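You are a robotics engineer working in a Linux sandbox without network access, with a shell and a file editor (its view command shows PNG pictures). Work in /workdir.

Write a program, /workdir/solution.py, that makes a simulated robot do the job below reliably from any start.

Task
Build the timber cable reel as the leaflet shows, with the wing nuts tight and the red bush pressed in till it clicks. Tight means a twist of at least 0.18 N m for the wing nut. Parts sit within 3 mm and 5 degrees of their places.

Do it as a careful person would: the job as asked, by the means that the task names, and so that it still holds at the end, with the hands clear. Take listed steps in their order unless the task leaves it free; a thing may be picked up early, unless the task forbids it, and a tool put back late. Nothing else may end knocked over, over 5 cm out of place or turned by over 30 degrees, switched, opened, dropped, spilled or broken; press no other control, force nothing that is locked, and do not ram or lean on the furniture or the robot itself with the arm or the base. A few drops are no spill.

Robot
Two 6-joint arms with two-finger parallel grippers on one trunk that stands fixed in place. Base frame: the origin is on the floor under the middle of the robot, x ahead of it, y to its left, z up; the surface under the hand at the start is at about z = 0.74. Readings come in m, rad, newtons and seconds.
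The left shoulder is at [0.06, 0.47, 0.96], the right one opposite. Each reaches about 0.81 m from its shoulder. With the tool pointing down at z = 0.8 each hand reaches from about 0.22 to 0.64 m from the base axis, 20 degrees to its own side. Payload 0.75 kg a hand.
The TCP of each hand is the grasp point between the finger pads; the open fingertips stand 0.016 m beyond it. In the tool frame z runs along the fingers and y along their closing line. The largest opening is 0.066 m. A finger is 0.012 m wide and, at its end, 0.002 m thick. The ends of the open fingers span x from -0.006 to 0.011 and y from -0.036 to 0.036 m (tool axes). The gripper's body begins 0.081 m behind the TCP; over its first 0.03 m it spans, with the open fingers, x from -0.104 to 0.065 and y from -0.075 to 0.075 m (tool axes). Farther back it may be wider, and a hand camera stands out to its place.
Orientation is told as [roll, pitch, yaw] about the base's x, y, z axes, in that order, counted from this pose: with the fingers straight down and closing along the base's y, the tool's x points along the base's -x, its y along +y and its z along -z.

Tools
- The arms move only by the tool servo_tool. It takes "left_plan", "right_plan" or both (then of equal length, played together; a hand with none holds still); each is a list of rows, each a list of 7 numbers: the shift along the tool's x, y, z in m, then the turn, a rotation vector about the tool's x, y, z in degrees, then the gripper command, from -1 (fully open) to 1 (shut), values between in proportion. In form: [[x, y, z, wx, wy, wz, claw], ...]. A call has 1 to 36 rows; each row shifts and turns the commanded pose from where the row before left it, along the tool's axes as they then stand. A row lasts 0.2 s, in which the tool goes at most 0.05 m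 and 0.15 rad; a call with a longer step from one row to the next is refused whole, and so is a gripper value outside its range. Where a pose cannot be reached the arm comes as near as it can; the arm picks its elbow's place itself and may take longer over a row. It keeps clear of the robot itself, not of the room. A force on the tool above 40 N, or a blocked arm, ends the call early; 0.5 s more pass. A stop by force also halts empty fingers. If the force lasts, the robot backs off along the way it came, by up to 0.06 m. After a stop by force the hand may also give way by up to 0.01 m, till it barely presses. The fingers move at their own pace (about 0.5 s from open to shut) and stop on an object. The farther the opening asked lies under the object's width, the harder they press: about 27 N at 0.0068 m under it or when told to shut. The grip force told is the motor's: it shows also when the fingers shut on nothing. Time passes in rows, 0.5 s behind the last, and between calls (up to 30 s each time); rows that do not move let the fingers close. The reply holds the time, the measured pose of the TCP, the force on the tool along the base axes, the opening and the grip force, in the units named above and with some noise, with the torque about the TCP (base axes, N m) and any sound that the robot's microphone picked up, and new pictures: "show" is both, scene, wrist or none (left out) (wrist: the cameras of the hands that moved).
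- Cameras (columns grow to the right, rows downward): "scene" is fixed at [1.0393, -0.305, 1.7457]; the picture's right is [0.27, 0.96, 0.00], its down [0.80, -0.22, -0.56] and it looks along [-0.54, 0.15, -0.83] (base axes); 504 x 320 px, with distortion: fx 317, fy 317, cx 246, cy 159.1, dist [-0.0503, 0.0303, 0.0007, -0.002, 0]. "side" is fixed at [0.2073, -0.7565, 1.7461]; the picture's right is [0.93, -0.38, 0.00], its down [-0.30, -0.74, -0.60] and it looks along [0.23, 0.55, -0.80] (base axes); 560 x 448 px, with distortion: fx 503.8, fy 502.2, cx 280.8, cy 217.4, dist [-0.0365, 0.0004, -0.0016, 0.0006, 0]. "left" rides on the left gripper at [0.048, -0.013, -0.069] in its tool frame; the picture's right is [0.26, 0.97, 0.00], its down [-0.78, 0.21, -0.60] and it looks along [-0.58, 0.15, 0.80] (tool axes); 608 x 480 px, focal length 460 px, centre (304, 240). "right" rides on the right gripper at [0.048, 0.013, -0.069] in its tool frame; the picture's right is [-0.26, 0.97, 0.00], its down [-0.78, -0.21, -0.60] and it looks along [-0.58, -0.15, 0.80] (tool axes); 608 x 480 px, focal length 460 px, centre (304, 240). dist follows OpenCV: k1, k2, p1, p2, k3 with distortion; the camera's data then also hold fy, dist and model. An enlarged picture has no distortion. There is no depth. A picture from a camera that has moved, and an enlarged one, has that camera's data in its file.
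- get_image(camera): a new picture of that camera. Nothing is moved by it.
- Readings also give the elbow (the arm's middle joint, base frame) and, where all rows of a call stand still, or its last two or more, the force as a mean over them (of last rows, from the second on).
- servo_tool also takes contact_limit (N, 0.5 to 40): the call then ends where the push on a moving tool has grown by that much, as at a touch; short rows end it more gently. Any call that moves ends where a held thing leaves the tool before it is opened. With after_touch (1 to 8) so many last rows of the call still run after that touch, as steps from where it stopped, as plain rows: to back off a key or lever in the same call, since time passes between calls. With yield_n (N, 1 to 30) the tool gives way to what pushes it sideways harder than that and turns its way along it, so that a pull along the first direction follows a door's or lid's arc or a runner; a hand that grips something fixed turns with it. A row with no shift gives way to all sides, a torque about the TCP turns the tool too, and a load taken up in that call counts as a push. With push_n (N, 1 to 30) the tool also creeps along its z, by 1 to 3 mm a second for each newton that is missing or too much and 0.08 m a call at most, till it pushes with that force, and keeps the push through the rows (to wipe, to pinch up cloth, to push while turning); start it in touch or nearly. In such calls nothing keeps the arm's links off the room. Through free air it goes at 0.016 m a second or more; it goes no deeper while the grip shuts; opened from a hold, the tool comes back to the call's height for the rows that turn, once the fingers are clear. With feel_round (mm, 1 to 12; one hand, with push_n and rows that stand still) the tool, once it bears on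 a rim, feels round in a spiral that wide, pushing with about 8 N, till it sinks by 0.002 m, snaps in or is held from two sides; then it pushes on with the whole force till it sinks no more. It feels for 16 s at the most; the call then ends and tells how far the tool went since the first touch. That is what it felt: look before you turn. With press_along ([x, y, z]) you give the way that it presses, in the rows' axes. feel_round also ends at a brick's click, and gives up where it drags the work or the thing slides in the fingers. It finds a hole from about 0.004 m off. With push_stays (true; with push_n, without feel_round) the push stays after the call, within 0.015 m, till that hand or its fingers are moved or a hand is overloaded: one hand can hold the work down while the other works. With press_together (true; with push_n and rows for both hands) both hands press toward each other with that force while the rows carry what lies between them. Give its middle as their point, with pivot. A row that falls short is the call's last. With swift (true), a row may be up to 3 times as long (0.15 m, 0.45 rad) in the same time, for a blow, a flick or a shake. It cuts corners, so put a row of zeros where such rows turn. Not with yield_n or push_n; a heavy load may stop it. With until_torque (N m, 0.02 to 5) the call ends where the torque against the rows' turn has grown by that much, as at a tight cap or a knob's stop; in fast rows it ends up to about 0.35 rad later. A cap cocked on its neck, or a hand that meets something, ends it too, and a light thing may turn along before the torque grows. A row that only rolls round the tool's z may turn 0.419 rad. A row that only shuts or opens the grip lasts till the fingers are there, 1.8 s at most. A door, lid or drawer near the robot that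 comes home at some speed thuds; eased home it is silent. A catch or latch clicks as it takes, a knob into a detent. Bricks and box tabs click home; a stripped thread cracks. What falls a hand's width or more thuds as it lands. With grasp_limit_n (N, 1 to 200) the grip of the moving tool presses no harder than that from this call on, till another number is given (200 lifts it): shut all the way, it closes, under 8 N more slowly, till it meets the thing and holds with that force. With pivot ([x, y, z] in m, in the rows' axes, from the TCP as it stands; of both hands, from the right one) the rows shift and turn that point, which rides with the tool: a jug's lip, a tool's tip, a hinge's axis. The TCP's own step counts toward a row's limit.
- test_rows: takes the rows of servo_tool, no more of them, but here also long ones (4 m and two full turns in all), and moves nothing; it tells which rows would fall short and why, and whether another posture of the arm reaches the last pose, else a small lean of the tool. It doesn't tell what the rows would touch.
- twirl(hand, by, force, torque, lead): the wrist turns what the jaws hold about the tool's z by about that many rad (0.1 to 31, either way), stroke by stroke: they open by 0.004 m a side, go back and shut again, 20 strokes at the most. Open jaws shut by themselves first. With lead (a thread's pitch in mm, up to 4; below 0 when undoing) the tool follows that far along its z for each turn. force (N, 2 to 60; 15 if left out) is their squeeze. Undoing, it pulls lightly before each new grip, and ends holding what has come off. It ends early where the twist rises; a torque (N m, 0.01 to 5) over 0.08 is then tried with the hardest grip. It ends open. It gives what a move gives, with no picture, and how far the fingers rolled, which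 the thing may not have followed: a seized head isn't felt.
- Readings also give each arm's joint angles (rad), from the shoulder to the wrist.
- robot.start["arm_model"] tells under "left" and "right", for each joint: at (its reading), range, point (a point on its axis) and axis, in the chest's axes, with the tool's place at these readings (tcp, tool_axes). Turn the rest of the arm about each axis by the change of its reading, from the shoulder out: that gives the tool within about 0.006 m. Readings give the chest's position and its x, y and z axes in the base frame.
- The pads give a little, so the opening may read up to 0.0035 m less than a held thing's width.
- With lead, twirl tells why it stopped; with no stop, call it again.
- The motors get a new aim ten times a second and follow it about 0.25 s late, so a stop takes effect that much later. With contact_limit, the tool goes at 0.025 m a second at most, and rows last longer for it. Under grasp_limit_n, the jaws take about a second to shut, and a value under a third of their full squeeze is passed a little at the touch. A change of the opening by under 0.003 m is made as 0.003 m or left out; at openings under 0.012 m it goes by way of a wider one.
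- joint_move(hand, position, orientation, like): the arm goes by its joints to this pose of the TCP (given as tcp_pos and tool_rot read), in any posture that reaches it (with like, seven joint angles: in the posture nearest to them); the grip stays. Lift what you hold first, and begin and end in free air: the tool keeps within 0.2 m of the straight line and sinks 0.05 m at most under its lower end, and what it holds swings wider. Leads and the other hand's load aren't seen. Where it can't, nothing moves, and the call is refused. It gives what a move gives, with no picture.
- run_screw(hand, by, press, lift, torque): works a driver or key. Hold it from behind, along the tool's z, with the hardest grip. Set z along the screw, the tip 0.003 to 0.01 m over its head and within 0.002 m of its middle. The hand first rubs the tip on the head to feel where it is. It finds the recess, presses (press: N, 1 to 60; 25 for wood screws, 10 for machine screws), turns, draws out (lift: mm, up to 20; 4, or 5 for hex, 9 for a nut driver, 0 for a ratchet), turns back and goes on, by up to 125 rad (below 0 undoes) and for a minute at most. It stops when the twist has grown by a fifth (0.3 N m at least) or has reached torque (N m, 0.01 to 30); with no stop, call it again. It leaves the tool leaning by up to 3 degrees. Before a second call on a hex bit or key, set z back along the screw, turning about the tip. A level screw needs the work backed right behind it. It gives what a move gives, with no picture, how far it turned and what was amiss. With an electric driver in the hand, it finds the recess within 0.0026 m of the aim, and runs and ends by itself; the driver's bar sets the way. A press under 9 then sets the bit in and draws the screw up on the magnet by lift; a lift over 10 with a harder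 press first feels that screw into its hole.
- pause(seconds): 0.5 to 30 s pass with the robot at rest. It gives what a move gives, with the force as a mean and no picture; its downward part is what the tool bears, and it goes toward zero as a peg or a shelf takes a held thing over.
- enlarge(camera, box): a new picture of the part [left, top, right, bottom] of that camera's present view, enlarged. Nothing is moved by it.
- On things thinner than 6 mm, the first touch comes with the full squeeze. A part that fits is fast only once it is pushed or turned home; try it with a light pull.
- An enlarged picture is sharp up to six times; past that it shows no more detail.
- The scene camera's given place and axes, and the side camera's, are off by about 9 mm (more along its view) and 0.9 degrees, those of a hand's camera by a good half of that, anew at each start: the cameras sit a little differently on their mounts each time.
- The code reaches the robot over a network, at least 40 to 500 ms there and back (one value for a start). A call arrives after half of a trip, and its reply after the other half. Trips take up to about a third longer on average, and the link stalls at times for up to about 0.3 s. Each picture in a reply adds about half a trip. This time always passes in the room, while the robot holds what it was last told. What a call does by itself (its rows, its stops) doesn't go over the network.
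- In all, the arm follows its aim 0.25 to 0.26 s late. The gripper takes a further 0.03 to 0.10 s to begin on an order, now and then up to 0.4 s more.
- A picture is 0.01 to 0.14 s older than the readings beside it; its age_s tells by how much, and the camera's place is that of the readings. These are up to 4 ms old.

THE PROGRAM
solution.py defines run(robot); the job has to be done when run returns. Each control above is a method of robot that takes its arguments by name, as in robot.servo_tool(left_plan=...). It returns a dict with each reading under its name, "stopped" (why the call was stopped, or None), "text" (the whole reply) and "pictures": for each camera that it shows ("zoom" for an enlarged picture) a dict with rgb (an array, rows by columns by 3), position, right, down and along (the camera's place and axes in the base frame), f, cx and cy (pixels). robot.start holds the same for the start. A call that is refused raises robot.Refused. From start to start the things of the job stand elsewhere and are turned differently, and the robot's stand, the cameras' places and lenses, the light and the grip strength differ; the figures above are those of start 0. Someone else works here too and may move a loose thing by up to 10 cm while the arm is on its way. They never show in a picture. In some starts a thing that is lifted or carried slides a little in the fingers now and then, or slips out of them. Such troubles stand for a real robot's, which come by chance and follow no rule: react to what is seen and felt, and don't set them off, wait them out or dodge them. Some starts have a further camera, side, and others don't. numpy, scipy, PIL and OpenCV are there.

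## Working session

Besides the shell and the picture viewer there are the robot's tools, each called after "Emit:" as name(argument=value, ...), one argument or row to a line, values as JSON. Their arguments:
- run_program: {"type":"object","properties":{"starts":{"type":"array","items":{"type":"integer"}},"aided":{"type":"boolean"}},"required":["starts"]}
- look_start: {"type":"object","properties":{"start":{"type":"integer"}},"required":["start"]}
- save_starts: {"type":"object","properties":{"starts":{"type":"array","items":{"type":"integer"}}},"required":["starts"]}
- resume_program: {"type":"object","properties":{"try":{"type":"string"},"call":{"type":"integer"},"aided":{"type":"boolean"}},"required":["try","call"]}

Start 0 reads:
clock: 0.0
left_tcp_pos: [0.3622, 0.2944, 1.0751]
left_tool_rot: [0.006, 0.014, -0.001]
left_contact_force: [0.0, 0.1, -0.8]
left_wrist_torque: [0.0, -0.01, -0.04]
left_width: 0.066
left_grasp_force: 0.0
left_joint angles: [0.525, -0.023, 0.0, 1.55, 0.002, 1.63, 0.522]
left_elbow: [0.1048, 0.4441, 1.261]
right_tcp_pos: [0.2802, -0.0685, 1.0814]
right_tool_rot: [-0.014, 0.009, 0.007]
right_contact_force: [0.0, -0.5, 0.1]
right_wrist_torque: [-0.03, -0.02, 0.01]
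right_width: 0.066
right_grasp_force: 0.2
right_joint angles: [1.07, 0.387, 0.0, 0.962, 0.002, 1.808, 1.063]
right_elbow: [0.1411, -0.3221, 1.215]
chest position: [0.0001, 0.0002, 0.9599]
chest axes: [[1.0, 0.0, 0.0], [0.0, 1.0, 0.0], [0.0, 0.0, 1.0]]
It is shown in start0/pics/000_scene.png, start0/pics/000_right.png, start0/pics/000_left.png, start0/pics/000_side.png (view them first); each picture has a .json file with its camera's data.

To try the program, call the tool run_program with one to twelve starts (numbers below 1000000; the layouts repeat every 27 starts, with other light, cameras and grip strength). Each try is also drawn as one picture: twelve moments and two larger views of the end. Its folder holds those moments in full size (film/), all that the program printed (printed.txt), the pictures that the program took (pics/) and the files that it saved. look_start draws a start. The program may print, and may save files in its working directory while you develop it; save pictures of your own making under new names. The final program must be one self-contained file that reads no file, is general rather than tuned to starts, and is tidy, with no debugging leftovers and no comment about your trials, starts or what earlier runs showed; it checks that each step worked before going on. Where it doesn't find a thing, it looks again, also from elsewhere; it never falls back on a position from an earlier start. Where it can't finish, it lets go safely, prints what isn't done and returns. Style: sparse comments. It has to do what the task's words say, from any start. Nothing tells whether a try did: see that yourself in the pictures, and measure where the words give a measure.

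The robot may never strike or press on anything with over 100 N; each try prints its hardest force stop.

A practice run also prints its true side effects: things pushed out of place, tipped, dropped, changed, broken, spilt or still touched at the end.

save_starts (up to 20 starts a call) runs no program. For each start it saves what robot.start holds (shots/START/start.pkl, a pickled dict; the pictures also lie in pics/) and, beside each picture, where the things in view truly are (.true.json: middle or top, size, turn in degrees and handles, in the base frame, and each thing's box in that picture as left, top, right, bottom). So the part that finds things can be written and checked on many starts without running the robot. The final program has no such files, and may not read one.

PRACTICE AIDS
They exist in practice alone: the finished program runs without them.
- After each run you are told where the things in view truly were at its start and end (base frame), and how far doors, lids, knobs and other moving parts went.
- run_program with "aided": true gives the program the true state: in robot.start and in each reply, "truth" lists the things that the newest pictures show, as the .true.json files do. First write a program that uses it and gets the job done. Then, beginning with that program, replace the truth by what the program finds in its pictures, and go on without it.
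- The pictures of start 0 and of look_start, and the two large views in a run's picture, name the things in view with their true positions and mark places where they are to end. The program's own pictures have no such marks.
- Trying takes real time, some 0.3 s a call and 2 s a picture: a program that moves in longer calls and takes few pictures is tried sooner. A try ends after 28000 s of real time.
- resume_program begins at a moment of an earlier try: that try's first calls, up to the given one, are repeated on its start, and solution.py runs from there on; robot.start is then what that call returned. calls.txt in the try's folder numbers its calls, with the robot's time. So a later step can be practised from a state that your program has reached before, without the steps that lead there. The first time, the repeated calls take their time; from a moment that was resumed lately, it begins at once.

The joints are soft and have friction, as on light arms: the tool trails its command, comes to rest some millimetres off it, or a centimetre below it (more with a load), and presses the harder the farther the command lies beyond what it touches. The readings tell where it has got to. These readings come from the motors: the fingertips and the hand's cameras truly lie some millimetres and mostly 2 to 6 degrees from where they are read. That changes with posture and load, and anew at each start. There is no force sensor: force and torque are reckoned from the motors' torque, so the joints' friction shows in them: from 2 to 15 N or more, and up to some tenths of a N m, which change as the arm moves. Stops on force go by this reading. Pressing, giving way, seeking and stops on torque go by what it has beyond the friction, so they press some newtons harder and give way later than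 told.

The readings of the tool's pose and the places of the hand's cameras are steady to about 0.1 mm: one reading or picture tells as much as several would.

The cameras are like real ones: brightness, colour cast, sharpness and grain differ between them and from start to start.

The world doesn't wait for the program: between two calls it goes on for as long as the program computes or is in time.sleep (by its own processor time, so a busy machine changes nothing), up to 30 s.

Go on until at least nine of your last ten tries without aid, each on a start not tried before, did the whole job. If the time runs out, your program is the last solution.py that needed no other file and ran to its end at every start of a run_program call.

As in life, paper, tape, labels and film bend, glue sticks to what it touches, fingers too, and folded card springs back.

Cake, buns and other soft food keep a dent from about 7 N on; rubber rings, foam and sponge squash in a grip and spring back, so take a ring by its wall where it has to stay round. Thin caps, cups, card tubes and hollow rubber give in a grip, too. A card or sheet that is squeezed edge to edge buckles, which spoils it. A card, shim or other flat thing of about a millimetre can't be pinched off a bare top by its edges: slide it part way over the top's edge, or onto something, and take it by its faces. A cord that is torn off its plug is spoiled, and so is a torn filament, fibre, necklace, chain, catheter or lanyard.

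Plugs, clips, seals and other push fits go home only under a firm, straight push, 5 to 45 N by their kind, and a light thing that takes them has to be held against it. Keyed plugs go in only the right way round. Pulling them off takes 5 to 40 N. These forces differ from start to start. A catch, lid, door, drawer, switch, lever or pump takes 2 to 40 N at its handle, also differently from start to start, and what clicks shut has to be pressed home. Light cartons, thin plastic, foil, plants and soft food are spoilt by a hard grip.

```bash
cd /workdir; ls -laR . | head -60; cat start0/pics/*.json; nproc; free -g; python3 -V
```

```text
.:
total 16
drwxr-xr-x  4 agent agent 4096 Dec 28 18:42 .
drwxr-xr-x 22 root  root  4096 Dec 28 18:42 ..
drwxr-xr-x  2 agent agent 4096 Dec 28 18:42 pics
drwxr-xr-x  3 agent agent 4096 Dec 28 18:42 start0

./pics:
total 8
drwxr-xr-x 2 agent agent 4096 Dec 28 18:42 .
drwxr-xr-x 4 agent agent 4096 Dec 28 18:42 ..

./start0:
total 12
drwxr-xr-x 3 agent agent 4096 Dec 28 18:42 .
drwxr-xr-x 4 agent agent 4096 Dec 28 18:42 ..
drwxr-xr-x 2 agent agent 4096 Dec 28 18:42 pics

./start0/pics:
total 1380
drwxr-xr-x 2 agent agent   4096 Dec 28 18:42 .
drwxr-xr-x 3 agent agent   4096 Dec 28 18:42 ..
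-rw-r--r-- 1 agent agent    196 Jan  1  1970 000_left.json
-rw-r--r-- 1 agent agent 347178 Jan  1  1970 000_left.png
-rw-r--r-- 1 agent agent    200 Jan  1  1970 000_right.json
-rw-r--r-- 1 agent agent 411171 Jan  1  1970 000_right.png
-rw-r--r-- 1 agent agent    273 Jan  1  1970 000_scene.json
-rw-r--r-- 1 agent agent 266626 Jan  1  1970 000_scene.png
-rw-r--r-- 1 agent agent    276 Jan  1  1970 000_side.json
-rw-r--r-- 1 agent agent 352988 Jan  1  1970 000_side.png
{"position": [0.3155, 0.2819, 1.145], "right": [-0.2538, 0.9672, 0.0092], "down": [0.7838, 0.2001, 0.588], "along": [0.5668, 0.1565, -0.8089], "f": 460.5, "cx": 304.0, "cy": 240.0, "age_s": 0.051}{"position": [0.2324, -0.0554, 1.1512], "right": [0.2501, 0.9681, -0.014], "down": [0.7814, -0.1933, 0.5934], "along": [0.5717, -0.1594, -0.8048], "f": 460.5, "cx": 304.0, "cy": 240.0, "age_s": 0.052}{"position": [1.0393, -0.305, 1.7457], "right": [0.2701, 0.9628, 0.0], "down": [0.799, -0.2241, -0.558], "along": [-0.5372, 0.1507, -0.8299], "f": 317.0, "cx": 246.0, "cy": 159.1, "fy": 317.0, "dist": [-0.0503, 0.0303, 0.0007, -0.002, 0], "model": "radial", "age_s": 0.053}{"position": [0.2073, -0.7565, 1.7461], "right": [0.9251, -0.3796, 0.0], "down": [-0.304, -0.7409, -0.5988], "along": [0.2273, 0.554, -0.8009], "f": 503.8, "cx": 280.8, "cy": 217.4, "fy": 502.2, "dist": [-0.0365, 0.0004, -0.0016, 0.0006, 0], "model": "radial", "age_s": 0.063}2
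               total        used        free      shared  buff/cache   available
Mem:               3           0           3           0           0           3
Swap:              0           0           0
Python 3.13.15
```

View /workdir/start0/pics/000_scene.png

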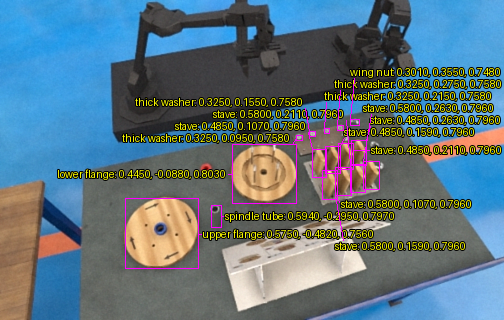

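View /workdir/start0/pics/000_side.png

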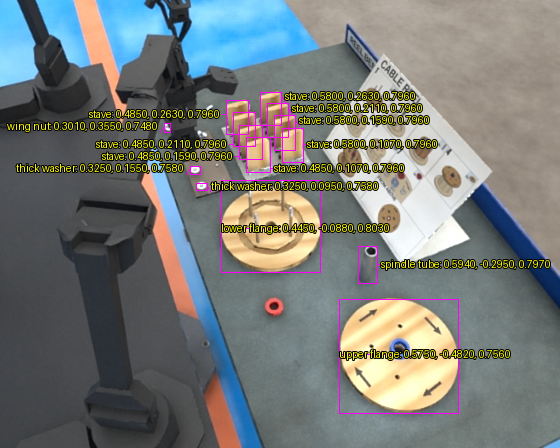

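View /workdir/start0/pics/000_left.png

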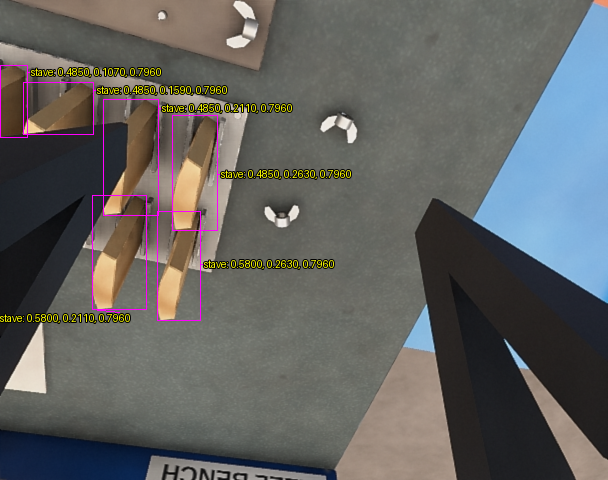

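View /workdir/start0/pics/000_right.png

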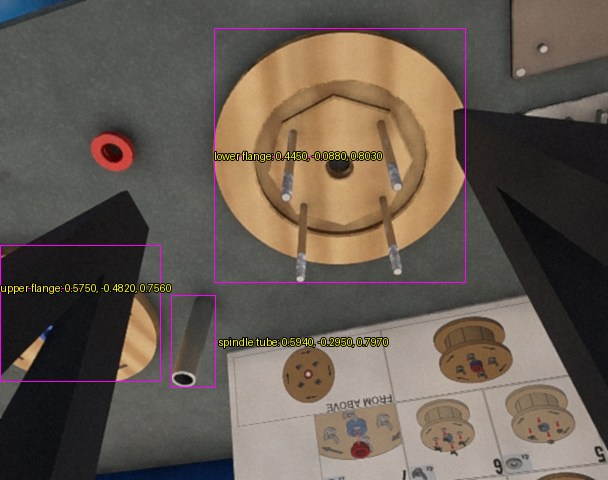

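Emit:
save_starts(
  starts=[0,1,2,3,4,5,6,7,8,9,10,11,12,13,14,15,16,17,18,19],
)

```text
shots/0: start.pkl, pics/000_scene.true.json, pics/000_right.true.json, pics/000_left.true.json, pics/000_side.true.json
shots/1: start.pkl, pics/000_scene.true.json, pics/000_right.true.json, pics/000_left.true.json, pics/000_side.true.json
shots/2: start.pkl, pics/000_scene.true.json, pics/000_right.true.json, pics/000_left.true.json, pics/000_side.true.json
shots/3: start.pkl, pics/000_scene.true.json, pics/000_right.true.json, pics/000_left.true.json, pics/000_side.true.json
shots/4: start.pkl, pics/000_scene.true.json, pics/000_right.true.json, pics/000_left.true.json, pics/000_side.true.json
shots/5: start.pkl, pics/000_scene.true.json, pics/000_right.true.json, pics/000_left.true.json, pics/000_side.true.json
shots/6: start.pkl, pics/000_scene.true.json, pics/000_right.true.json, pics/000_left.true.json, pics/000_side.true.json
shots/7: start.pkl, pics/000_scene.true.json, pics/000_right.true.json, pics/000_left.true.json, pics/000_side.true.json
shots/8: start.pkl, pics/000_scene.true.json, pics/000_right.true.json, pics/000_left.true.json, pics/000_side.true.json
shots/9: start.pkl, pics/000_scene.true.json, pics/000_right.true.json, pics/000_left.true.json, pics/000_side.true.json
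shots/10: start.pkl, pics/000_scene.true.json, pics/000_right.true.json, pics/000_left.true.json, pics/000_side.true.json
shots/11: start.pkl, pics/000_scene.true.json, pics/000_right.true.json, pics/000_left.true.json, pics/000_side.true.json
shots/12: start.pkl, pics/000_scene.true.json, pics/000_right.true.json, pics/000_left.true.json, pics/000_side.true.json
shots/13: start.pkl, pics/000_scene.true.json, pics/000_right.true.json, pics/000_left.true.json, pics/000_side.true.json
shots/14: start.pkl, pics/000_scene.true.json, pics/000_right.true.json, pics/000_left.true.json, pics/000_side.true.json
shots/15: start.pkl, pics/000_scene.true.json, pics/000_right.true.json, pics/000_left.true.json, pics/000_side.true.json
shots/16: start.pkl, pics/000_scene.true.json, pics/000_right.true.json, pics/000_left.true.json, pics/000_side.true.json
shots/17: start.pkl, pics/000_scene.true.json, pics/000_right.true.json, pics/000_left.true.json, pics/000_side.true.json
shots/18: start.pkl, pics/000_scene.true.json, pics/000_right.true.json, pics/000_left.true.json, pics/000_side.true.json
shots/19: start.pkl, pics/000_scene.true.json, pics/000_right.true.json, pics/000_left.true.json, pics/000_side.true.json
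```

Emit:
save_starts(
  starts=[20,21,22,23,24,25,26,27,28,29],
)

```text
shots/20: start.pkl, pics/000_scene.true.json, pics/000_right.true.json, pics/000_left.true.json, pics/000_side.true.json
shots/21: start.pkl, pics/000_scene.true.json, pics/000_right.true.json, pics/000_left.true.json, pics/000_side.true.json
shots/22: start.pkl, pics/000_scene.true.json, pics/000_right.true.json, pics/000_left.true.json, pics/000_side.true.json
shots/23: start.pkl, pics/000_scene.true.json, pics/000_right.true.json, pics/000_left.true.json, pics/000_side.true.json
shots/24: start.pkl, pics/000_scene.true.json, pics/000_right.true.json, pics/000_left.true.json, pics/000_side.true.json
shots/25: start.pkl, pics/000_scene.true.json, pics/000_right.true.json, pics/000_left.true.json, pics/000_side.true.json
shots/26: start.pkl, pics/000_scene.true.json, pics/000_right.true.json, pics/000_left.true.json, pics/000_side.true.json
shots/27: start.pkl, pics/000_scene.true.json, pics/000_right.true.json, pics/000_left.true.json, pics/000_side.true.json
shots/28: start.pkl, pics/000_scene.true.json, pics/000_right.true.json, pics/000_left.true.json, pics/000_side.true.json
shots/29: start.pkl, pics/000_scene.true.json, pics/000_right.true.json, pics/000_left.true.json, pics/000_side.true.json
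```

```bash
cd /workdir; ls -R shots/0; for f in shots/0/pics/*.true.json; do echo $f; cat $f; echo; done; python3 -c "
import pickle
s=pickle.load(open('shots/0/start.pkl','rb'))
for k,v in s.items():
    if k=='pictures':
        for c,p in v.items(): print(c,{a:(b.shape if a=='rgb' else b) for a,b in p.items()})
    else: print(k,repr(v))
"; pip list 2>/dev/null
```

```text
shots/0:
pics
start.pkl

shots/0/pics:
000_left.json
000_left.png
000_left.true.json
000_right.json
000_right.png
000_right.true.json
000_scene.json
000_scene.png
000_scene.true.json
000_side.json
000_side.png
000_side.true.json
shots/0/pics/000_left.true.json
{"time_s": 0.0, "things": [{"name": "lower flange", "centre": [0.445, -0.088, 0.803], "size": [0.24, 0.24, 0.126], "yaw": -9.0, "tilt": 0, "foot_top_z": [0.74, 0.866]}, {"name": "spindle tube", "centre": [0.594, -0.295, 0.797], "size": [0.026, 0.026, 0.114], "yaw": -57.0, "tilt": 0, "foot_top_z": [0.74, 0.854]}, {"name": "upper flange", "centre": [0.575, -0.482, 0.756], "size": [0.24, 0.24, 0.032], "yaw": -167.0, "tilt": 0, "foot_top_z": [0.74, 0.772]}, {"name": "stave", "centre": [0.485, 0.107, 0.796], "size": [0.016, 0.06, 0.1], "yaw": -90.0, "tilt": 0, "foot_top_z": [0.746, 0.846], "box": [0, 65, 27, 137]}, {"name": "stave", "centre": [0.485, 0.159, 0.796], "size": [0.016, 0.06, 0.1], "yaw": -90.0, "tilt": 0, "foot_top_z": [0.746, 0.846], "box": [23, 82, 93, 134]}, {"name": "stave", "centre": [0.485, 0.211, 0.796], "size": [0.016, 0.06, 0.1], "yaw": -90.0, "tilt": 0, "foot_top_z": [0.746, 0.846], "box": [103, 99, 158, 215]}, {"name": "stave", "centre": [0.485, 0.263, 0.796], "size": [0.016, 0.06, 0.1], "yaw": -90.0, "tilt": 0, "foot_top_z": [0.746, 0.846], "box": [172, 115, 217, 230]}, {"name": "stave", "centre": [0.58, 0.107, 0.796], "size":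 [0.016, 0.06, 0.1], "yaw": -90.0, "tilt": 0, "foot_top_z": [0.746, 0.846]}, {"name": "stave", "centre": [0.58, 0.159, 0.796], "size": [0.016, 0.06, 0.1], "yaw": -90.0, "tilt": 0, "foot_top_z": [0.746, 0.846]}, {"name": "stave", "centre": [0.58, 0.211, 0.796], "size": [0.016, 0.06, 0.1], "yaw": -90.0, "tilt": 0, "foot_top_z": [0.746, 0.846], "box": [92, 195, 146, 309]}, {"name": "stave", "centre": [0.58, 0.263, 0.796], "size": [0.016, 0.06, 0.1], "yaw": -90.0, "tilt": 0, "foot_top_z": [0.746, 0.846], "box": [157, 211, 200, 320]}, {"name": "thick washer", "centre": [0.325, 0.095, 0.758], "size": [0.024, 0.024, 0.004], "yaw": -90.0, "tilt": 0, "foot_top_z": [0.756, 0.76]}, {"name": "thick washer", "centre": [0.325, 0.155, 0.758], "size": [0.024, 0.024, 0.004], "yaw": -90.0, "tilt": 0, "foot_top_z": [0.756, 0.76]}, {"name": "thick washer", "centre": [0.325, 0.215, 0.758], "size": [0.024, 0.024, 0.004], "yaw": -90.0, "tilt": 0, "foot_top_z": [0.756, 0.76]}, {"name": "thick washer", "centre": [0.325, 0.275, 0.758], "size": [0.024, 0.024, 0.004], "yaw": -90.0, "tilt": 0, "foot_top_z": [0.756, 0.76]}, {"name": "wing nut", "centre": [0.301, 0.355, 0.748], "size": [0.034, 0.016, 0.021], "yaw": 60.0, "tilt": 90, "foot_top_z": [0.74, 0.756]}]}
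shots/0/pics/000_right.true.json
{"time_s": 0.0, "things": [{"name": "lower flange", "centre": [0.445, -0.088, 0.803], "size": [0.24, 0.24, 0.126], "yaw": -9.0, "tilt": 0, "foot_top_z": [0.74, 0.866], "box": [214, 28, 465, 282]}, {"name": "spindle tube", "centre": [0.594, -0.295, 0.797], "size": [0.026, 0.026, 0.114], "yaw": -57.0, "tilt": 0, "foot_top_z": [0.74, 0.854], "box": [171, 295, 215, 387]}, {"name": "upper flange", "centre": [0.575, -0.482, 0.756], "size": [0.24, 0.24, 0.032], "yaw": -167.0, "tilt": 0, "foot_top_z": [0.74, 0.772], "box": [0, 245, 160, 381]}, {"name": "stave", "centre": [0.485, 0.107, 0.796], "size": [0.016, 0.06, 0.1], "yaw": -90.0, "tilt": 0, "foot_top_z": [0.746, 0.846]}, {"name": "stave", "centre": [0.485, 0.159, 0.796], "size": [0.016, 0.06, 0.1], "yaw": -90.0, "tilt": 0, "foot_top_z": [0.746, 0.846]}, {"name": "stave", "centre": [0.485, 0.211, 0.796], "size": [0.016, 0.06, 0.1], "yaw": -90.0, "tilt": 0, "foot_top_z": [0.746, 0.846]}, {"name": "stave", "centre": [0.485, 0.263, 0.796], "size": [0.016, 0.06, 0.1], "yaw": -90.0, "tilt": 0, "foot_top_z": [0.746, 0.846]}, {"name": "stave", "centre": [0.58, 0.107, 0.796], "size": [0.016, 0.06, 0.1], "yaw": -90.0, "tilt": 0, "foot_top_z": [0.746, 0.846]}, {"name": "stave", "centre": [0.58, 0.159, 0.796], "size": [0.016, 0.06, 0.1], "yaw": -90.0, "tilt": 0, "foot_top_z": [0.746, 0.846]}, {"name": "stave", "centre": [0.58, 0.211, 0.796], "size": [0.016, 0.06, 0.1], "yaw": -90.0, "tilt": 0, "foot_top_z": [0.746, 0.846]}, {"name": "stave", "centre": [0.58, 0.263, 0.796], "size": [0.016, 0.06, 0.1], "yaw": -90.0, "tilt": 0, "foot_top_z": [0.746, 0.846]}, {"name": "thick washer", "centre": [0.325, 0.095, 0.758], "size": [0.024, 0.024, 0.004], "yaw": -90.0, "tilt": 0, "foot_top_z": [0.756, 0.76]}, {"name":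 "thick washer", "centre": [0.325, 0.155, 0.758], "size": [0.024, 0.024, 0.004], "yaw": -90.0, "tilt": 0, "foot_top_z": [0.756, 0.76]}, {"name": "thick washer", "centre": [0.325, 0.215, 0.758], "size": [0.024, 0.024, 0.004], "yaw": -90.0, "tilt": 0, "foot_top_z": [0.756, 0.76]}, {"name": "thick washer", "centre": [0.325, 0.275, 0.758], "size": [0.024, 0.024, 0.004], "yaw": -90.0, "tilt": 0, "foot_top_z": [0.756, 0.76]}, {"name": "wing nut", "centre": [0.301, 0.355, 0.748], "size": [0.034, 0.016, 0.021], "yaw": 60.0, "tilt": 90, "foot_top_z": [0.74, 0.756]}]}
shots/0/pics/000_scene.true.json
{"time_s": 0.0, "things": [{"name": "lower flange", "centre": [0.445, -0.088, 0.803], "size": [0.24, 0.24, 0.126], "yaw": -9.0, "tilt": 0, "foot_top_z": [0.74, 0.866], "box": [232, 144, 296, 203]}, {"name": "spindle tube", "centre": [0.594, -0.295, 0.797], "size": [0.026, 0.026, 0.114], "yaw": -57.0, "tilt": 0, "foot_top_z": [0.74, 0.854], "box": [211, 205, 221, 227]}, {"name": "upper flange", "centre": [0.575, -0.482, 0.756], "size": [0.24, 0.24, 0.032], "yaw": -167.0, "tilt": 0, "foot_top_z": [0.74, 0.772], "box": [125, 198, 198, 268]}, {"name": "stave", "centre": [0.485, 0.107, 0.796], "size": [0.016, 0.06, 0.1], "yaw": -90.0, "tilt": 0, "foot_top_z": [0.746, 0.846], "box": [312, 149, 326, 177]}, {"name": "stave", "centre": [0.485, 0.159, 0.796], "size": [0.016, 0.06, 0.1], "yaw": -90.0, "tilt": 0, "foot_top_z": [0.746, 0.846], "box": [325, 146, 340, 173]}, {"name": "stave", "centre": [0.485, 0.211, 0.796], "size": [0.016, 0.06, 0.1], "yaw": -90.0, "tilt": 0, "foot_top_z": [0.746, 0.846], "box": [338, 143, 353, 169]}, {"name": "stave", "centre": [0.485, 0.263, 0.796], "size": [0.016, 0.06, 0.1], "yaw": -90.0, "tilt": 0, "foot_top_z": [0.746, 0.846], "box": [351, 140, 366, 165]}, {"name":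 "stave", "centre": [0.58, 0.107, 0.796], "size": [0.016, 0.06, 0.1], "yaw": -90.0, "tilt": 0, "foot_top_z": [0.746, 0.846], "box": [322, 170, 337, 199]}, {"name": "stave", "centre": [0.58, 0.159, 0.796], "size": [0.016, 0.06, 0.1], "yaw": -90.0, "tilt": 0, "foot_top_z": [0.746, 0.846], "box": [335, 167, 351, 195]}, {"name": "stave", "centre": [0.58, 0.211, 0.796], "size": [0.016, 0.06, 0.1], "yaw": -90.0, "tilt": 0, "foot_top_z": [0.746, 0.846], "box": [350, 164, 365, 192]}, {"name": "stave", "centre": [0.58, 0.263, 0.796], "size": [0.016, 0.06, 0.1], "yaw": -90.0, "tilt": 0, "foot_top_z": [0.746, 0.846], "box": [363, 161, 379, 189]}, {"name": "thick washer", "centre": [0.325, 0.095, 0.758], "size": [0.024, 0.024, 0.004], "yaw": -90.0, "tilt": 0, "foot_top_z": [0.756, 0.76], "box": [296, 135, 302, 140]}, {"name": "thick washer", "centre": [0.325, 0.155, 0.758], "size": [0.024, 0.024, 0.004], "yaw": -90.0, "tilt": 0, "foot_top_z": [0.756, 0.76], "box": [309, 131, 315, 136]}, {"name": "thick washer", "centre": [0.325, 0.215, 0.758], "size": [0.024, 0.024, 0.004], "yaw": -90.0, "tilt": 0, "foot_top_z": [0.756, 0.76], "box": [324, 128, 329, 133]}, {"name": "thick washer", "centre": [0.325, 0.275, 0.758], "size": [0.024, 0.024, 0.004], "yaw": -90.0, "tilt": 0, "foot_top_z": [0.756, 0.76], "box": [337, 125, 343, 130]}, {"name": "wing nut", "centre": [0.301, 0.355, 0.748], "size": [0.034, 0.016, 0.021], "yaw": 60.0, "tilt": 90, "foot_top_z": [0.74, 0.756], "box": [350, 119, 359, 125]}]}
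shots/0/pics/000_side.true.json
{"time_s": 0.0, "things": [{"name": "lower flange", "centre": [0.445, -0.088, 0.803], "size": [0.24, 0.24, 0.126], "yaw": -9.0, "tilt": 0, "foot_top_z": [0.74, 0.866], "box": [221, 180, 320, 272]}, {"name": "spindle tube", "centre": [0.594, -0.295, 0.797], "size": [0.026, 0.026, 0.114], "yaw": -57.0, "tilt": 0, "foot_top_z": [0.74, 0.854], "box": [358, 246, 377, 283]}, {"name": "upper flange", "centre": [0.575, -0.482, 0.756], "size": [0.24, 0.24, 0.032], "yaw": -167.0, "tilt": 0, "foot_top_z": [0.74, 0.772], "box": [339, 299, 458, 413]}, {"name": "stave", "centre": [0.485, 0.107, 0.796], "size": [0.016, 0.06, 0.1], "yaw": -90.0, "tilt": 0, "foot_top_z": [0.746, 0.846], "box": [246, 137, 270, 172]}, {"name": "stave", "centre": [0.485, 0.159, 0.796], "size": [0.016, 0.06, 0.1], "yaw": -90.0, "tilt": 0, "foot_top_z": [0.746, 0.846], "box": [239, 125, 262, 159]}, {"name": "stave", "centre": [0.485, 0.211, 0.796], "size": [0.016, 0.06, 0.1], "yaw": -90.0, "tilt": 0, "foot_top_z": [0.746, 0.846], "box": [233, 112, 255, 146]}, {"name": "stave", "centre": [0.485, 0.263, 0.796], "size": [0.016, 0.06, 0.1], "yaw": -90.0, "tilt": 0, "foot_top_z": [0.746, 0.846], "box": [226, 100, 248, 134]}, {"name": "stave", "centre": [0.58, 0.107, 0.796], "size": [0.016, 0.06, 0.1], "yaw": -90.0, "tilt": 0, "foot_top_z": [0.746, 0.846], "box": [282, 128, 303, 162]}, {"name": "stave", "centre": [0.58, 0.159, 0.796], "size": [0.016, 0.06, 0.1], "yaw": -90.0, "tilt": 0, "foot_top_z": [0.746, 0.846], "box": [274, 115, 295, 150]}, {"name": "stave", "centre": [0.58, 0.211, 0.796], "size": [0.016, 0.06, 0.1], "yaw": -90.0, "tilt": 0, "foot_top_z": [0.746, 0.846], "box": [267, 103, 288, 137]}, {"name": "stave", "centre": [0.58, 0.263, 0.796], "size": [0.016, 0.06, 0.1], "yaw":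 -90.0, "tilt": 0, "foot_top_z": [0.746, 0.846], "box": [260, 92, 281, 125]}, {"name": "thick washer", "centre": [0.325, 0.095, 0.758], "size": [0.024, 0.024, 0.004], "yaw": -90.0, "tilt": 0, "foot_top_z": [0.756, 0.76], "box": [196, 183, 207, 190]}, {"name": "thick washer", "centre": [0.325, 0.155, 0.758], "size": [0.024, 0.024, 0.004], "yaw": -90.0, "tilt": 0, "foot_top_z": [0.756, 0.76], "box": [190, 166, 200, 174]}, {"name": "thick washer", "centre": [0.325, 0.215, 0.758], "size": [0.024, 0.024, 0.004], "yaw": -90.0, "tilt": 0, "foot_top_z": [0.756, 0.76]}, {"name": "thick washer", "centre": [0.325, 0.275, 0.758], "size": [0.024, 0.024, 0.004], "yaw": -90.0, "tilt": 0, "foot_top_z": [0.756, 0.76]}, {"name": "wing nut", "centre": [0.301, 0.355, 0.748], "size": [0.034, 0.016, 0.021], "yaw": 60.0, "tilt": 90, "foot_top_z": [0.74, 0.756], "box": [164, 123, 170, 132]}]}
stopped None
text 'clock: 0.0\nleft_tcp_pos: [0.3622, 0.2944, 1.0751]\nleft_tool_rot: [0.006, 0.014, -0.001]\nleft_contact_force: [0.0, 0.1, -0.8]\nleft_wrist_torque: [0.0, -0.01, -0.04]\nleft_width: 0.066\nleft_grasp_force: 0.0\nleft_joint angles: [0.525, -0.023, 0.0, 1.55, 0.002, 1.63, 0.522]\nleft_elbow: [0.1048, 0.4441, 1.261]\nright_tcp_pos: [0.2802, -0.0685, 1.0814]\nright_tool_rot: [-0.014, 0.009, 0.007]\nright_contact_force: [0.0, -0.5, 0.1]\nright_wrist_torque: [-0.03, -0.02, 0.01]\nright_width: 0.066\nright_grasp_force: 0.2\nright_joint angles: [1.07, 0.387, 0.0, 0.962, 0.002, 1.808, 1.063]\nright_elbow: [0.1411, -0.3221, 1.215]\nchest position: [0.0001, 0.0002, 0.9599]\nchest axes: [[1.0, 0.0, 0.0], [0.0, 1.0, 0.0], [0.0, 0.0, 1.0]]'
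clock 0.0
left_tcp_pos [0.3622, 0.2944, 1.0751]
left_tool_rot [0.006, 0.014, -0.001]
left_contact_force [0.0, 0.1, -0.8]
left_wrist_torque [0.0, -0.01, -0.04]
left_width 0.066
left_grasp_force 0.0
left_joint angles [0.525, -0.023, 0.0, 1.55, 0.002, 1.63, 0.522]
left_elbow [0.1048, 0.4441, 1.261]
right_tcp_pos [0.2802, -0.0685, 1.0814]
right_tool_rot [-0.014, 0.009, 0.007]
right_contact_force [0.0, -0.5, 0.1]
right_wrist_torque [-0.03, -0.02, 0.01]
right_width 0.066
right_grasp_force 0.2
right_joint angles [1.07, 0.387, 0.0, 0.962, 0.002, 1.808, 1.063]
right_elbow [0.1411, -0.3221, 1.215]
chest position [0.0001, 0.0002, 0.9599]
chest axes [[1.0, 0.0, 0.0], [0.0, 1.0, 0.0], [0.0, 0.0, 1.0]]
scene {'position': array([ 1.0393, -0.305 ,  1.7457]), 'right': array([0.2701, 0.9628, 0.    ]), 'down': array([ 0.799 , -0.2241, -0.558 ]), 'along': array([-0.5372,  0.1507, -0.8299]), 'f': 317.0, 'cx': 246.0, 'cy': 159.1, 'fy': 317.0, 'dist': array([-0.0503,  0.0303,  0.0007, -0.002 ,  0.    ]), 'model': 'radial', 'age_s': 0.053, 'rgb': (320, 504, 3)}
right {'position': array([ 0.2324, -0.0554,  1.1512]), 'right': array([ 0.2501,  0.9681, -0.014 ]), 'down': array([ 0.7814, -0.1933,  0.5934]), 'along': array([ 0.5717, -0.1594, -0.8048]), 'f': 460.5, 'cx': 304.0, 'cy': 240.0, 'age_s': 0.052, 'rgb': (480, 608, 3)}
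left {'position': array([0.3155, 0.2819, 1.145 ]), 'right': array([-0.2538,  0.9672,  0.0092]), 'down': array([0.7838, 0.2001, 0.588 ]), 'along': array([ 0.5668,  0.1565, -0.8089]), 'f': 460.5, 'cx': 304.0, 'cy': 240.0, 'age_s': 0.051, 'rgb': (480, 608, 3)}
side {'position': array([ 0.2073, -0.7565,  1.7461]), 'right': array([ 0.9251, -0.3796,  0.    ]), 'down': array([-0.304 , -0.7409, -0.5988]), 'along': array([ 0.2273,  0.554 , -0.8009]), 'f': 503.8, 'cx': 280.8, 'cy': 217.4, 'fy': 502.2, 'dist': array([-0.0365,  0.0004, -0.0016,  0.0006,  0.    ]), 'model': 'radial', 'age_s': 0.063, 'rgb': (448, 560, 3)}
arm_model {'left': {'at': [0.52482, -0.02356, 0.00017, 1.54933, 0.00244, 1.63066, 0.5222], 'range': [[-3.05433, 3.05433], [-1.81514, 1.22173], [0.0, 0.0], [0.03491, 3.10669], [-3.05433, 3.05433], [-1.8326, 2.19911], [-3.05433, 3.05433]], 'point': [[0.06, 0.47, -0.048], [0.06, 0.47, 0.0], [0.06, 0.47, 0.0], [0.1054, 0.4437, 0.3013], [0.2783, 0.3436, 0.3103], [0.3648, 0.2936, 0.3148], [0.3633, 0.2941, 0.2101]], 'axis': [[0.0, 0.0, -1.0], [0.501, 0.8654, 0.0], [0.0, 0.0, 0.0], [0.501, 0.8654, 0.0], [-0.8646, 0.5005, -0.045], [0.5011, 0.8654, -0.0024], [0.014, -0.0054, 0.9999]], 'slides': [False, False, False, False, False, False, False], 'tcp': [0.3621, 0.2946, 0.1151], 'tool_axes': [[-0.9999, 0.0019, 0.0133], [0.002, 1.0, 0.0054], [-0.0132, 0.0054, -0.9999]]}, 'right': {'at': [1.06936, 0.38694, 0.0, 0.9622, 0.00122, 1.80816, 1.06256], 'range': [[-3.05433, 3.05433], [-1.81514, 1.22173], [0.0, 0.0], [0.03491, 3.10669], [-3.05433, 3.05433], [-1.8326, 2.19911], [-3.05433, 3.05433]], 'point': [[0.06, -0.47, -0.0481], [0.06, -0.47, 0.0], [0.06, -0.47, 0.0], [0.1409, -0.3224, 0.2553], [0.2347, -0.1513, 0.2993], [0.2816, -0.0657, 0.3213], [0.2807, -0.0671, 0.2165]], 'axis': [[0.0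, 0.0, 1.0], [-0.8769, 0.4807, 0.0], [0.0, 0.0, 0.0], [-0.8769, 0.4807, 0.0], [0.469, 0.8554, 0.2198], [-0.877, 0.4805, 0.0011], [-0.0086, -0.0133, -0.9999]], 'slides': [False, False, False, False, False, False, False], 'tcp': [0.28, -0.0684, 0.1216], 'tool_axes': [[-1.0, -0.0062, 0.0079], [-0.0063, 0.9999, -0.0133], [-0.0078, -0.0133, -0.9999]]}}
```

```bash
cd /workdir; python3 -c "
import numpy, scipy, cv2, PIL; print(numpy.__version__, scipy.__version__, cv2.__version__, PIL.__version__)
import json,pickle,glob
for s in range(30):
    t=json.load(open(f'shots/{s}/pics/000_scene.true.json'))['things']
    st=pickle.load(open(f'shots/{s}/start.pkl','rb'))
    d={}
    for x in t: d.setdefault(x['name'],[]).append(x)
    out=f'{s:2d} '
    for k in d:
        x=d[k][0]
        out+=f'{k[:7]}({len(d[k])}) {x[\"centre\"]} y{x[\"yaw\"]:.0f} t{x[\"tilt\"]}| '
    print(out)
    print('    ',st['left_tcp_pos'],st['right_tcp_pos'],st['chest position'],st['chest axes'][0],list(st['pictures']), st['pictures']['scene']['position'])
"; which gcc g++ cc; python3 -c "import matplotlib; print(matplotlib.__version__)"; python3 -c "import mujoco"; python3 -c "import torch"; python3 -c "import sklearn"
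```

```text
2.3.5 1.16.1 4.12.0 12.3.0
 0 lower f(1) [0.445, -0.088, 0.803] y-9 t0| spindle(1) [0.594, -0.295, 0.797] y-57 t0| upper f(1) [0.575, -0.482, 0.756] y-167 t0| stave(8) [0.485, 0.107, 0.796] y-90 t0| thick w(4) [0.325, 0.095, 0.758] y-90 t0| wing nu(1) [0.301, 0.355, 0.748] y60 t90| 
     [0.3622, 0.2944, 1.0751] [0.2802, -0.0685, 1.0814] [0.0001, 0.0002, 0.9599] [1.0, 0.0, 0.0] ['scene', 'right', 'left', 'side'] [ 1.0393 -0.305   1.7457]
 1 lower f(1) [0.362, -0.129, 0.803] y6 t0| spindle(1) [0.592, -0.309, 0.797] y-75 t0| upper f(1) [0.457, -0.491, 0.756] y14 t0| stave(8) [0.435, 0.057, 0.796] y-90 t0| thick w(4) [0.275, 0.045, 0.758] y-90 t0| wing nu(1) [0.468, 0.292, 0.748] y108 t90| 
     [0.3486, 0.2304, 1.0516] [0.3401, -0.0896, 1.0175] [0.0001, 0.0001, 0.9601] [1.0, -0.0002, 0.0] ['scene', 'right', 'left', 'side'] [0.698  0.6399 1.4733]
 2 lower f(1) [0.457, -0.185, 0.803] y-98 t0| spindle(1) [0.483, -0.374, 0.797] y-107 t0| upper f(1) [0.397, -0.571, 0.756] y63 t0| stave(8) [0.435, 0.007, 0.796] y-90 t0| thick w(4) [0.275, -0.005, 0.758] y-90 t0| wing nu(1) [0.233, 0.238, 0.748] y57 t90| 
     [0.3255, 0.1358, 0.988] [0.3325, -0.1158, 0.9785] [0.0, -0.0, 0.9601] [1.0, -0.0002, 0.0] ['scene', 'right', 'left', 'side'] [0.6864 0.4225 1.5955]
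 3 lower f(1) [0.567, -0.13, 0.803] y-95 t0| spindle(1) [0.604, -0.306, 0.797] y-102 t0| upper f(1) [0.524, -0.478, 0.756] y-81 t0| stave(8) [0.535, 0.057, 0.796] y-90 t0| thick w(4) [0.375, 0.045, 0.758] y-90 t0| wing nu(1) [0.44, 0.211, 0.756] y143 t90| 
     [0.3677, 0.1966, 1.0103] [0.3317, -0.1197, 1.0304] [-0.0001, -0.0001, 0.9601] [1.0, -0.0002, 0.0] ['scene', 'right', 'left', 'side'] [ 0.9895 -0.5263  1.6445]
 4 lower f(1) [0.455, -0.069, 0.803] y-92 t0| spindle(1) [0.524, -0.25, 0.797] y-87 t0| upper f(1) [0.431, -0.45, 0.756] y88 t0| stave(8) [0.485, 0.107, 0.796] y-90 t0| thick w(4) [0.325, 0.095, 0.758] y-90 t0| wing nu(1) [0.353, -0.279, 0.748] y-71 t90| 
     [0.4666, 0.3569, 0.9984] [0.2793, -0.0716, 1.0682] [-0.0, 0.0001, 0.9601] [1.0, -0.0002, 0.0] ['scene', 'right', 'left', 'side'] [0.0065 0.343  1.7069]
 5 lower f(1) [0.483, -0.142, 0.803] y-85 t0| spindle(1) [0.596, -0.313, 0.797] y-103 t0| upper f(1) [0.54, -0.539, 0.756] y-21 t0| stave(8) [0.485, 0.057, 0.796] y-90 t0| thick w(4) [0.325, 0.045, 0.758] y-90 t0| wing nu(1) [0.313, -0.02, 0.748] y172 t90| 
     [0.3197, 0.1508, 1.0564] [0.3305, -0.122, 0.9844] [0.0, 0.0001, 0.9599] [1.0, -0.0002, 0.0] ['scene', 'right', 'left', 'side'] [0.7163 0.6066 2.0322]
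 6 lower f(1) [0.375, -0.053, 0.803] y179 t0| spindle(1) [0.542, -0.159, 0.797] y-68 t0| upper f(1) [0.383, -0.382, 0.756] y-102 t0| stave(8) [0.435, 0.157, 0.796] y-90 t0| thick w(4) [0.275, 0.145, 0.758] y-90 t0| wing nu(1) [0.562, 0.38, 0.748] y-147 t90| 
     [0.3991, 0.2917, 1.0129] [0.2813, -0.0641, 1.0466] [-0.0001, -0.0001, 0.96] [1.0, -0.0002, 0.0] ['scene', 'right', 'left', 'side'] [ 1.0034 -0.1636  1.6175]
 7 lower f(1) [0.439, -0.16, 0.803] y-88 t0| spindle(1) [0.484, -0.394, 0.797] y-103 t0| upper f(1) [0.452, -0.564, 0.756] y-89 t0| stave(8) [0.435, 0.057, 0.796] y-90 t0| thick w(4) [0.275, 0.045, 0.758] y-90 t0| wing nu(1) [0.432, 0.007, 0.748] y84 t90| 
     [0.4517, 0.2954, 0.9776] [0.3325, -0.1184, 1.0518] [-0.0001, 0.0001, 0.9602] [1.0, -0.0002, 0.0] ['scene', 'right', 'left', 'side'] [-0.0259  0.4419  1.684 ]
 8 lower f(1) [0.466, -0.104, 0.803] y-91 t0| spindle(1) [0.521, -0.289, 0.797] y-82 t0| upper f(1) [0.451, -0.467, 0.756] y175 t0| stave(8) [0.485, 0.107, 0.796] y-90 t0| thick w(4) [0.325, 0.095, 0.758] y-90 t0| wing nu(1) [0.388, 0.141, 0.756] y-80 t90| 
     [0.3573, 0.2167, 1.0549] [0.2813, -0.0637, 1.0544] [-0.0, 0.0001, 0.9601] [1.0, 0.0, 0.0] ['scene', 'right', 'left', 'side'] [0.2553 0.7029 1.4827]
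 9 lower f(1) [0.48, -0.1, 0.803] y-90 t0| spindle(1) [0.629, -0.286, 0.797] y-72 t0| upper f(1) [0.447, -0.385, 0.756] y-92 t0| stave(8) [0.485, 0.107, 0.796] y-90 t0| thick w(4) [0.325, 0.095, 0.758] y-90 t0| wing nu(1) [0.39, 0.348, 0.748] y-114 t90| 
     [0.3618, 0.2077, 1.055] [0.3399, -0.0919, 1.0072] [-0.0002, -0.0, 0.96] [1.0, 0.0, 0.0] ['scene', 'right', 'left', 'side'] [0.288  0.7251 1.4156]
10 lower f(1) [0.434, -0.148, 0.803] y-91 t0| spindle(1) [0.569, -0.332, 0.797] y-78 t0| upper f(1) [0.507, -0.575, 0.756] y-52 t0| stave(8) [0.435, 0.057, 0.796] y-90 t0| thick w(4) [0.275, 0.045, 0.758] y-90 t0| wing nu(1) [0.6, -0.069, 0.748] y68 t90| 
     [0.3215, 0.1474, 1.0455] [0.3356, -0.1089, 1.0242] [0.0002, -0.0002, 0.9601] [1.0, -0.0002, 0.0] ['scene', 'right', 'left', 'side'] [0.2509 0.6972 1.4889]
11 lower f(1) [0.43, -0.114, 0.803] y179 t0| spindle(1) [0.591, -0.218, 0.797] y-53 t0| upper f(1) [0.595, -0.518, 0.756] y-178 t0| stave(8) [0.485, 0.107, 0.796] y-90 t0| thick w(4) [0.325, 0.095, 0.758] y-90 t0| wing nu(1) [0.408, 0.397, 0.748] y-52 t90| 
     [0.4301, 0.3081, 1.0304] [0.3352, -0.1081, 1.046] [-0.0001, -0.0, 0.96] [1.0, -0.0002, 0.0] ['scene', 'right', 'left', 'side'] [ 1.1976 -0.2143  1.6365]
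12 lower f(1) [0.511, -0.146, 0.803] y-2 t0| spindle(1) [0.489, -0.301, 0.797] y-78 t0| upper f(1) [0.597, -0.549, 0.756] y14 t0| stave(8) [0.485, 0.057, 0.796] y-90 t0| thick w(4) [0.325, 0.045, 0.758] y-90 t0| wing nu(1) [0.467, 0.325, 0.748] y-120 t90| 
     [0.3225, 0.1427, 1.0418] [0.3606, -0.21, 1.0495] [0.0, 0.0001, 0.9602] [1.0, -0.0002, 0.0] ['scene', 'right', 'left', 'side'] [0.0379 0.6728 2.024 ]
13 lower f(1) [0.437, -0.057, 0.803] y-85 t0| spindle(1) [0.564, -0.258, 0.797] y-79 t0| upper f(1) [0.411, -0.462, 0.756] y110 t0| stave(8) [0.435, 0.157, 0.796] y-90 t0| thick w(4) [0.275, 0.145, 0.758] y-90 t0| wing nu(1) [0.349, 0.429, 0.748] y5 t90| 
     [0.3602, 0.337, 1.0465] [0.288, -0.0184, 1.047] [-0.0001, 0.0001, 0.9601] [1.0, -0.0002, 0.0] ['scene', 'right', 'left', 'side'] [ 1.1333 -0.2258  1.5769]
14 lower f(1) [0.388, 0.041, 0.803] y-87 t0| spindle(1) [0.58, -0.067, 0.797] y-59 t0| upper f(1) [0.491, -0.333, 0.756] y-85 t0| stave(8) [0.435, 0.257, 0.796] y-90 t0| thick w(4) [0.275, 0.245, 0.758] y-90 t0| wing nu(1) [0.326, 0.291, 0.756] y-169 t90| 
     [0.3502, 0.4499, 1.0243] [0.3517, -0.0224, 0.9717] [0.0002, -0.0, 0.96] [1.0, 0.0, 0.0] ['scene', 'right', 'left', 'side'] [1.0231 0.4709 1.4726]
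15 lower f(1) [0.446, -0.106, 0.803] y-92 t0| spindle(1) [0.558, -0.263, 0.797] y-111 t0| upper f(1) [0.414, -0.513, 0.756] y-106 t0| stave(8) [0.435, 0.107, 0.796] y-90 t0| thick w(4) [0.275, 0.095, 0.758] y-90 t0| wing nu(1) [0.512, 0.062, 0.747] y35 t97| 
     [0.4159, 0.3116, 1.0077] [0.2872, -0.028, 1.0437] [-0.0001, -0.0001, 0.9599] [1.0, 0.0, 0.0] ['scene', 'right', 'left', 'side'] [ 0.0777 -0.0374  1.8849]
16 lower f(1) [0.444, -0.107, 0.803] y-92 t0| spindle(1) [0.512, -0.302, 0.797] y-88 t0| upper f(1) [0.508, -0.489, 0.756] y75 t0| stave(8) [0.435, 0.107, 0.796] y-90 t0| thick w(3) [0.275, 0.155, 0.758] y-90 t0| wing nu(2) [0.582, 0.375, 0.748] y66 t90| 
     [0.362, 0.2638, 0.9884] [0.3465, -0.0644, 0.9773] [-0.0001, -0.0, 0.96] [1.0, -0.0002, 0.0] ['scene', 'right', 'left', 'side'] [ 1.0313 -0.502   1.6308]
17 lower f(1) [0.513, -0.205, 0.803] y-92 t0| spindle(1) [0.54, -0.417, 0.797] y-112 t0| upper f(1) [0.521, -0.592, 0.756] y8 t0| stave(8) [0.485, 0.007, 0.796] y-90 t0| thick w(4) [0.325, -0.005, 0.758] y-90 t0| wing nu(1) [0.484, -0.041, 0.748] y38 t90| 
     [0.3357, 0.1087, 0.9808] [0.3265, -0.1336, 1.0364] [-0.0001, -0.0001, 0.9597] [1.0, -0.0002, 0.0] ['scene', 'right', 'left', 'side'] [0.1327 0.7136 1.8694]
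18 lower f(1) [0.438, -0.192, 0.803] y-88 t0| spindle(1) [0.542, -0.354, 0.797] y-87 t0| upper f(1) [0.379, -0.623, 0.756] y-23 t0| stave(8) [0.435, 0.007, 0.796] y-90 t0| thick w(4) [0.275, -0.005, 0.758] y-90 t0| wing nu(1) [0.263, -0.077, 0.748] y-54 t90| 
     [0.309, 0.1728, 1.0549] [0.3244, -0.1369, 1.0131] [0.0001, 0.0, 0.96] [1.0, -0.0002, 0.0] ['scene', 'right', 'left', 'side'] [ 1.0366 -0.2594  1.7083]
19 lower f(1) [0.43, -0.15, 0.803] y-90 t0| spindle(1) [0.559, -0.314, 0.797] y-73 t0| upper f(1) [0.407, -0.557, 0.756] y-163 t0| stave(8) [0.435, 0.057, 0.796] y-90 t0| thick w(4) [0.275, 0.045, 0.758] y-90 t0| wing nu(1) [0.326, 0.107, 0.756] y10 t90| 
     [0.3772, 0.1786, 1.0074] [0.3352, -0.1089, 1.0157] [-0.0001, 0.0002, 0.96] [1.0, -0.0002, 0.0] ['scene', 'right', 'left', 'side'] [-0.0539  0.3493  1.7328]
20 lower f(1) [0.316, -0.107, 0.803] y-8 t0| spindle(1) [0.499, -0.197, 0.797] y-65 t0| upper f(1) [0.401, -0.438, 0.756] y-100 t0| stave(8) [0.385, 0.107, 0.796] y-90 t0| thick w(4) [0.225, 0.095, 0.758] y-90 t0| wing nu(1) [0.588, 0.158, 0.748] y-103 t90| 
     [0.3601, 0.3586, 1.0182] [0.2827, -0.0555, 1.0629] [0.0002, 0.0, 0.96] [1.0, -0.0002, 0.0] ['scene', 'right', 'left', 'side'] [ 0.981  -0.0784  1.6468]
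21 lower f(1) [0.455, -0.198, 0.803] y-94 t0| spindle(1) [0.57, -0.378, 0.797] y-89 t0| upper f(1) [0.407, -0.524, 0.756] y-84 t0| stave(8) [0.435, 0.007, 0.796] y-90 t0| thick w(4) [0.275, -0.005, 0.758] y-90 t0| wing nu(1) [0.335, 0.122, 0.756] y-58 t90| 
     [0.3242, 0.1403, 1.046] [0.3149, -0.1595, 1.0528] [-0.0, 0.0001, 0.9601] [1.0, -0.0002, 0.0] ['scene', 'right', 'left', 'side'] [0.3674 0.9291 1.5944]
22 lower f(1) [0.496, -0.094, 0.803] y96 t0| spindle(1) [0.611, -0.276, 0.797] y-66 t0| upper f(1) [0.403, -0.486, 0.756] y87 t0| stave(8) [0.485, 0.107, 0.796] y-90 t0| thick w(4) [0.325, 0.095, 0.758] y-90 t0| wing nu(1) [0.505, 0.384, 0.748] y53 t90| 
     [0.419, 0.3335, 1.0186] [0.35, -0.0325, 0.9735] [0.0001, -0.0, 0.9599] [1.0, -0.0002, 0.0] ['scene', 'right', 'left', 'side'] [0.8777 0.484  1.5455]
23 lower f(1) [0.417, -0.102, 0.803] y-92 t0| spindle(1) [0.579, -0.219, 0.797] y-90 t0| upper f(1) [0.4, -0.438, 0.756] y-80 t0| stave(8) [0.435, 0.107, 0.796] y-90 t0| thick w(4) [0.275, 0.095, 0.758] y-90 t0| wing nu(1) [0.703, 0.187, 0.748] y10 t90| 
     [0.3893, 0.2563, 1.0551] [0.3882, -0.1503, 0.9762] [0.0, -0.0, 0.96] [1.0, -0.0002, 0.0] ['scene', 'right', 'left', 'side'] [-0.0887 -0.4726  1.6939]
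24 lower f(1) [0.489, -0.077, 0.803] y79 t0| spindle(1) [0.596, -0.255, 0.797] y-75 t0| upper f(1) [0.435, -0.525, 0.756] y-103 t0| stave(8) [0.485, 0.107, 0.796] y-90 t0| thick w(4) [0.325, 0.095, 0.758] y-90 t0| wing nu(1) [0.414, 0.354, 0.748] y-160 t90| 
     [0.3054, 0.1785, 1.0754] [0.3333, -0.1141, 0.9966] [0.0002, 0.0002, 0.96] [1.0, 0.0, 0.0] ['scene', 'right', 'left', 'side'] [0.1459 0.6906 1.4576]
25 lower f(1) [0.505, 0.029, 0.803] y-90 t0| spindle(1) [0.517, -0.128, 0.797] y-77 t0| upper f(1) [0.448, -0.378, 0.756] y-26 t0| stave(8) [0.485, 0.207, 0.796] y-90 t0| thick w(4) [0.325, 0.195, 0.758] y-90 t0| wing nu(1) [0.455, 0.454, 0.748] y59 t90| 
     [0.3368, 0.247, 1.0741] [0.3488, -0.0485, 0.9798] [-0.0001, 0.0001, 0.96] [1.0, -0.0002, 0.0] ['scene', 'right', 'left', 'side'] [0.8405 0.5529 1.6236]
26 lower f(1) [0.516, -0.08, 0.803] y-87 t0| spindle(1) [0.602, -0.294, 0.797] y-106 t0| upper f(1) [0.595, -0.504, 0.756] y-175 t0| stave(8) [0.485, 0.107, 0.796] y-90 t0| thick w(4) [0.325, 0.095, 0.758] y-90 t0| wing nu(1) [0.3, -0.055, 0.748] y39 t90| 
     [0.3652, 0.2028, 1.0051] [0.3358, -0.1059, 0.9944] [0.0, -0.0001, 0.9599] [1.0, -0.0002, 0.0] ['scene', 'right', 'left', 'side'] [1.0925 0.3491 2.0411]
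27 lower f(1) [0.445, -0.088, 0.803] y-9 t0| spindle(1) [0.594, -0.295, 0.797] y-57 t0| upper f(1) [0.575, -0.482, 0.756] y-167 t0| stave(8) [0.485, 0.107, 0.796] y-90 t0| thick w(4) [0.325, 0.095, 0.758] y-90 t0| wing nu(1) [0.301, 0.355, 0.748] y60 t90| 
     [0.3544, 0.2197, 1.0344] [0.3508, -0.0338, 1.0036] [-0.0001, -0.0003, 0.9598] [1.0, -0.0002, 0.0] ['scene', 'right', 'left', 'side'] [1.1398 0.7399 1.7648]
28 lower f(1) [0.362, -0.129, 0.803] y6 t0| spindle(1) [0.592, -0.309, 0.797] y-75 t0| upper f(1) [0.457, -0.491, 0.756] y14 t0| stave(8) [0.435, 0.057, 0.796] y-90 t0| thick w(4) [0.275, 0.045, 0.758] y-90 t0| wing nu(1) [0.468, 0.292, 0.748] y108 t90| 
     [0.3754, 0.2421, 1.0547] [0.3359, -0.1046, 1.0166] [0.0001, -0.0, 0.96] [1.0, -0.0002, 0.0] ['scene', 'right', 'left', 'side'] [0.2245 0.5981 1.6128]
29 lower f(1) [0.457, -0.185, 0.803] y-98 t0| spindle(1) [0.483, -0.374, 0.797] y-107 t0| upper f(1) [0.397, -0.571, 0.756] y63 t0| stave(8) [0.435, 0.007, 0.796] y-90 t0| thick w(4) [0.275, -0.005, 0.758] y-90 t0| wing nu(1) [0.233, 0.238, 0.748] y57 t90| 
     [0.3341, 0.1125, 1.0088] [0.367, -0.1976, 0.9781] [0.0, 0.0001, 0.96] [1.0, -0.0002, 0.0] ['scene', 'right', 'left', 'side'] [ 1.045  -0.2653  1.6338]which: no gcc in (/usr/local/sbin:/usr/local/bin:/usr/sbin:/usr/bin:/sbin:/bin)
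which: no g++ in (/usr/local/sbin:/usr/local/bin:/usr/sbin:/usr/bin:/sbin:/bin)
which: no cc in (/usr/local/sbin:/usr/local/bin:/usr/sbin:/usr/bin:/sbin:/bin)
Traceback (most recent call last):
  File "<string>", line 1, in <module>
    import matplotlib; print(matplotlib.__version__)
    ^^^^^^^^^^^^^^^^^
ModuleNotFoundError: No module named 'matplotlib'
Traceback (most recent call last):
  File "<string>", line 1, in <module>
    import torch
ModuleNotFoundError: No module named 'torch'
Traceback (most recent call last):
  File "<string>", line 1, in <module>
    import sklearn
ModuleNotFoundError: No module named 'sklearn'
```

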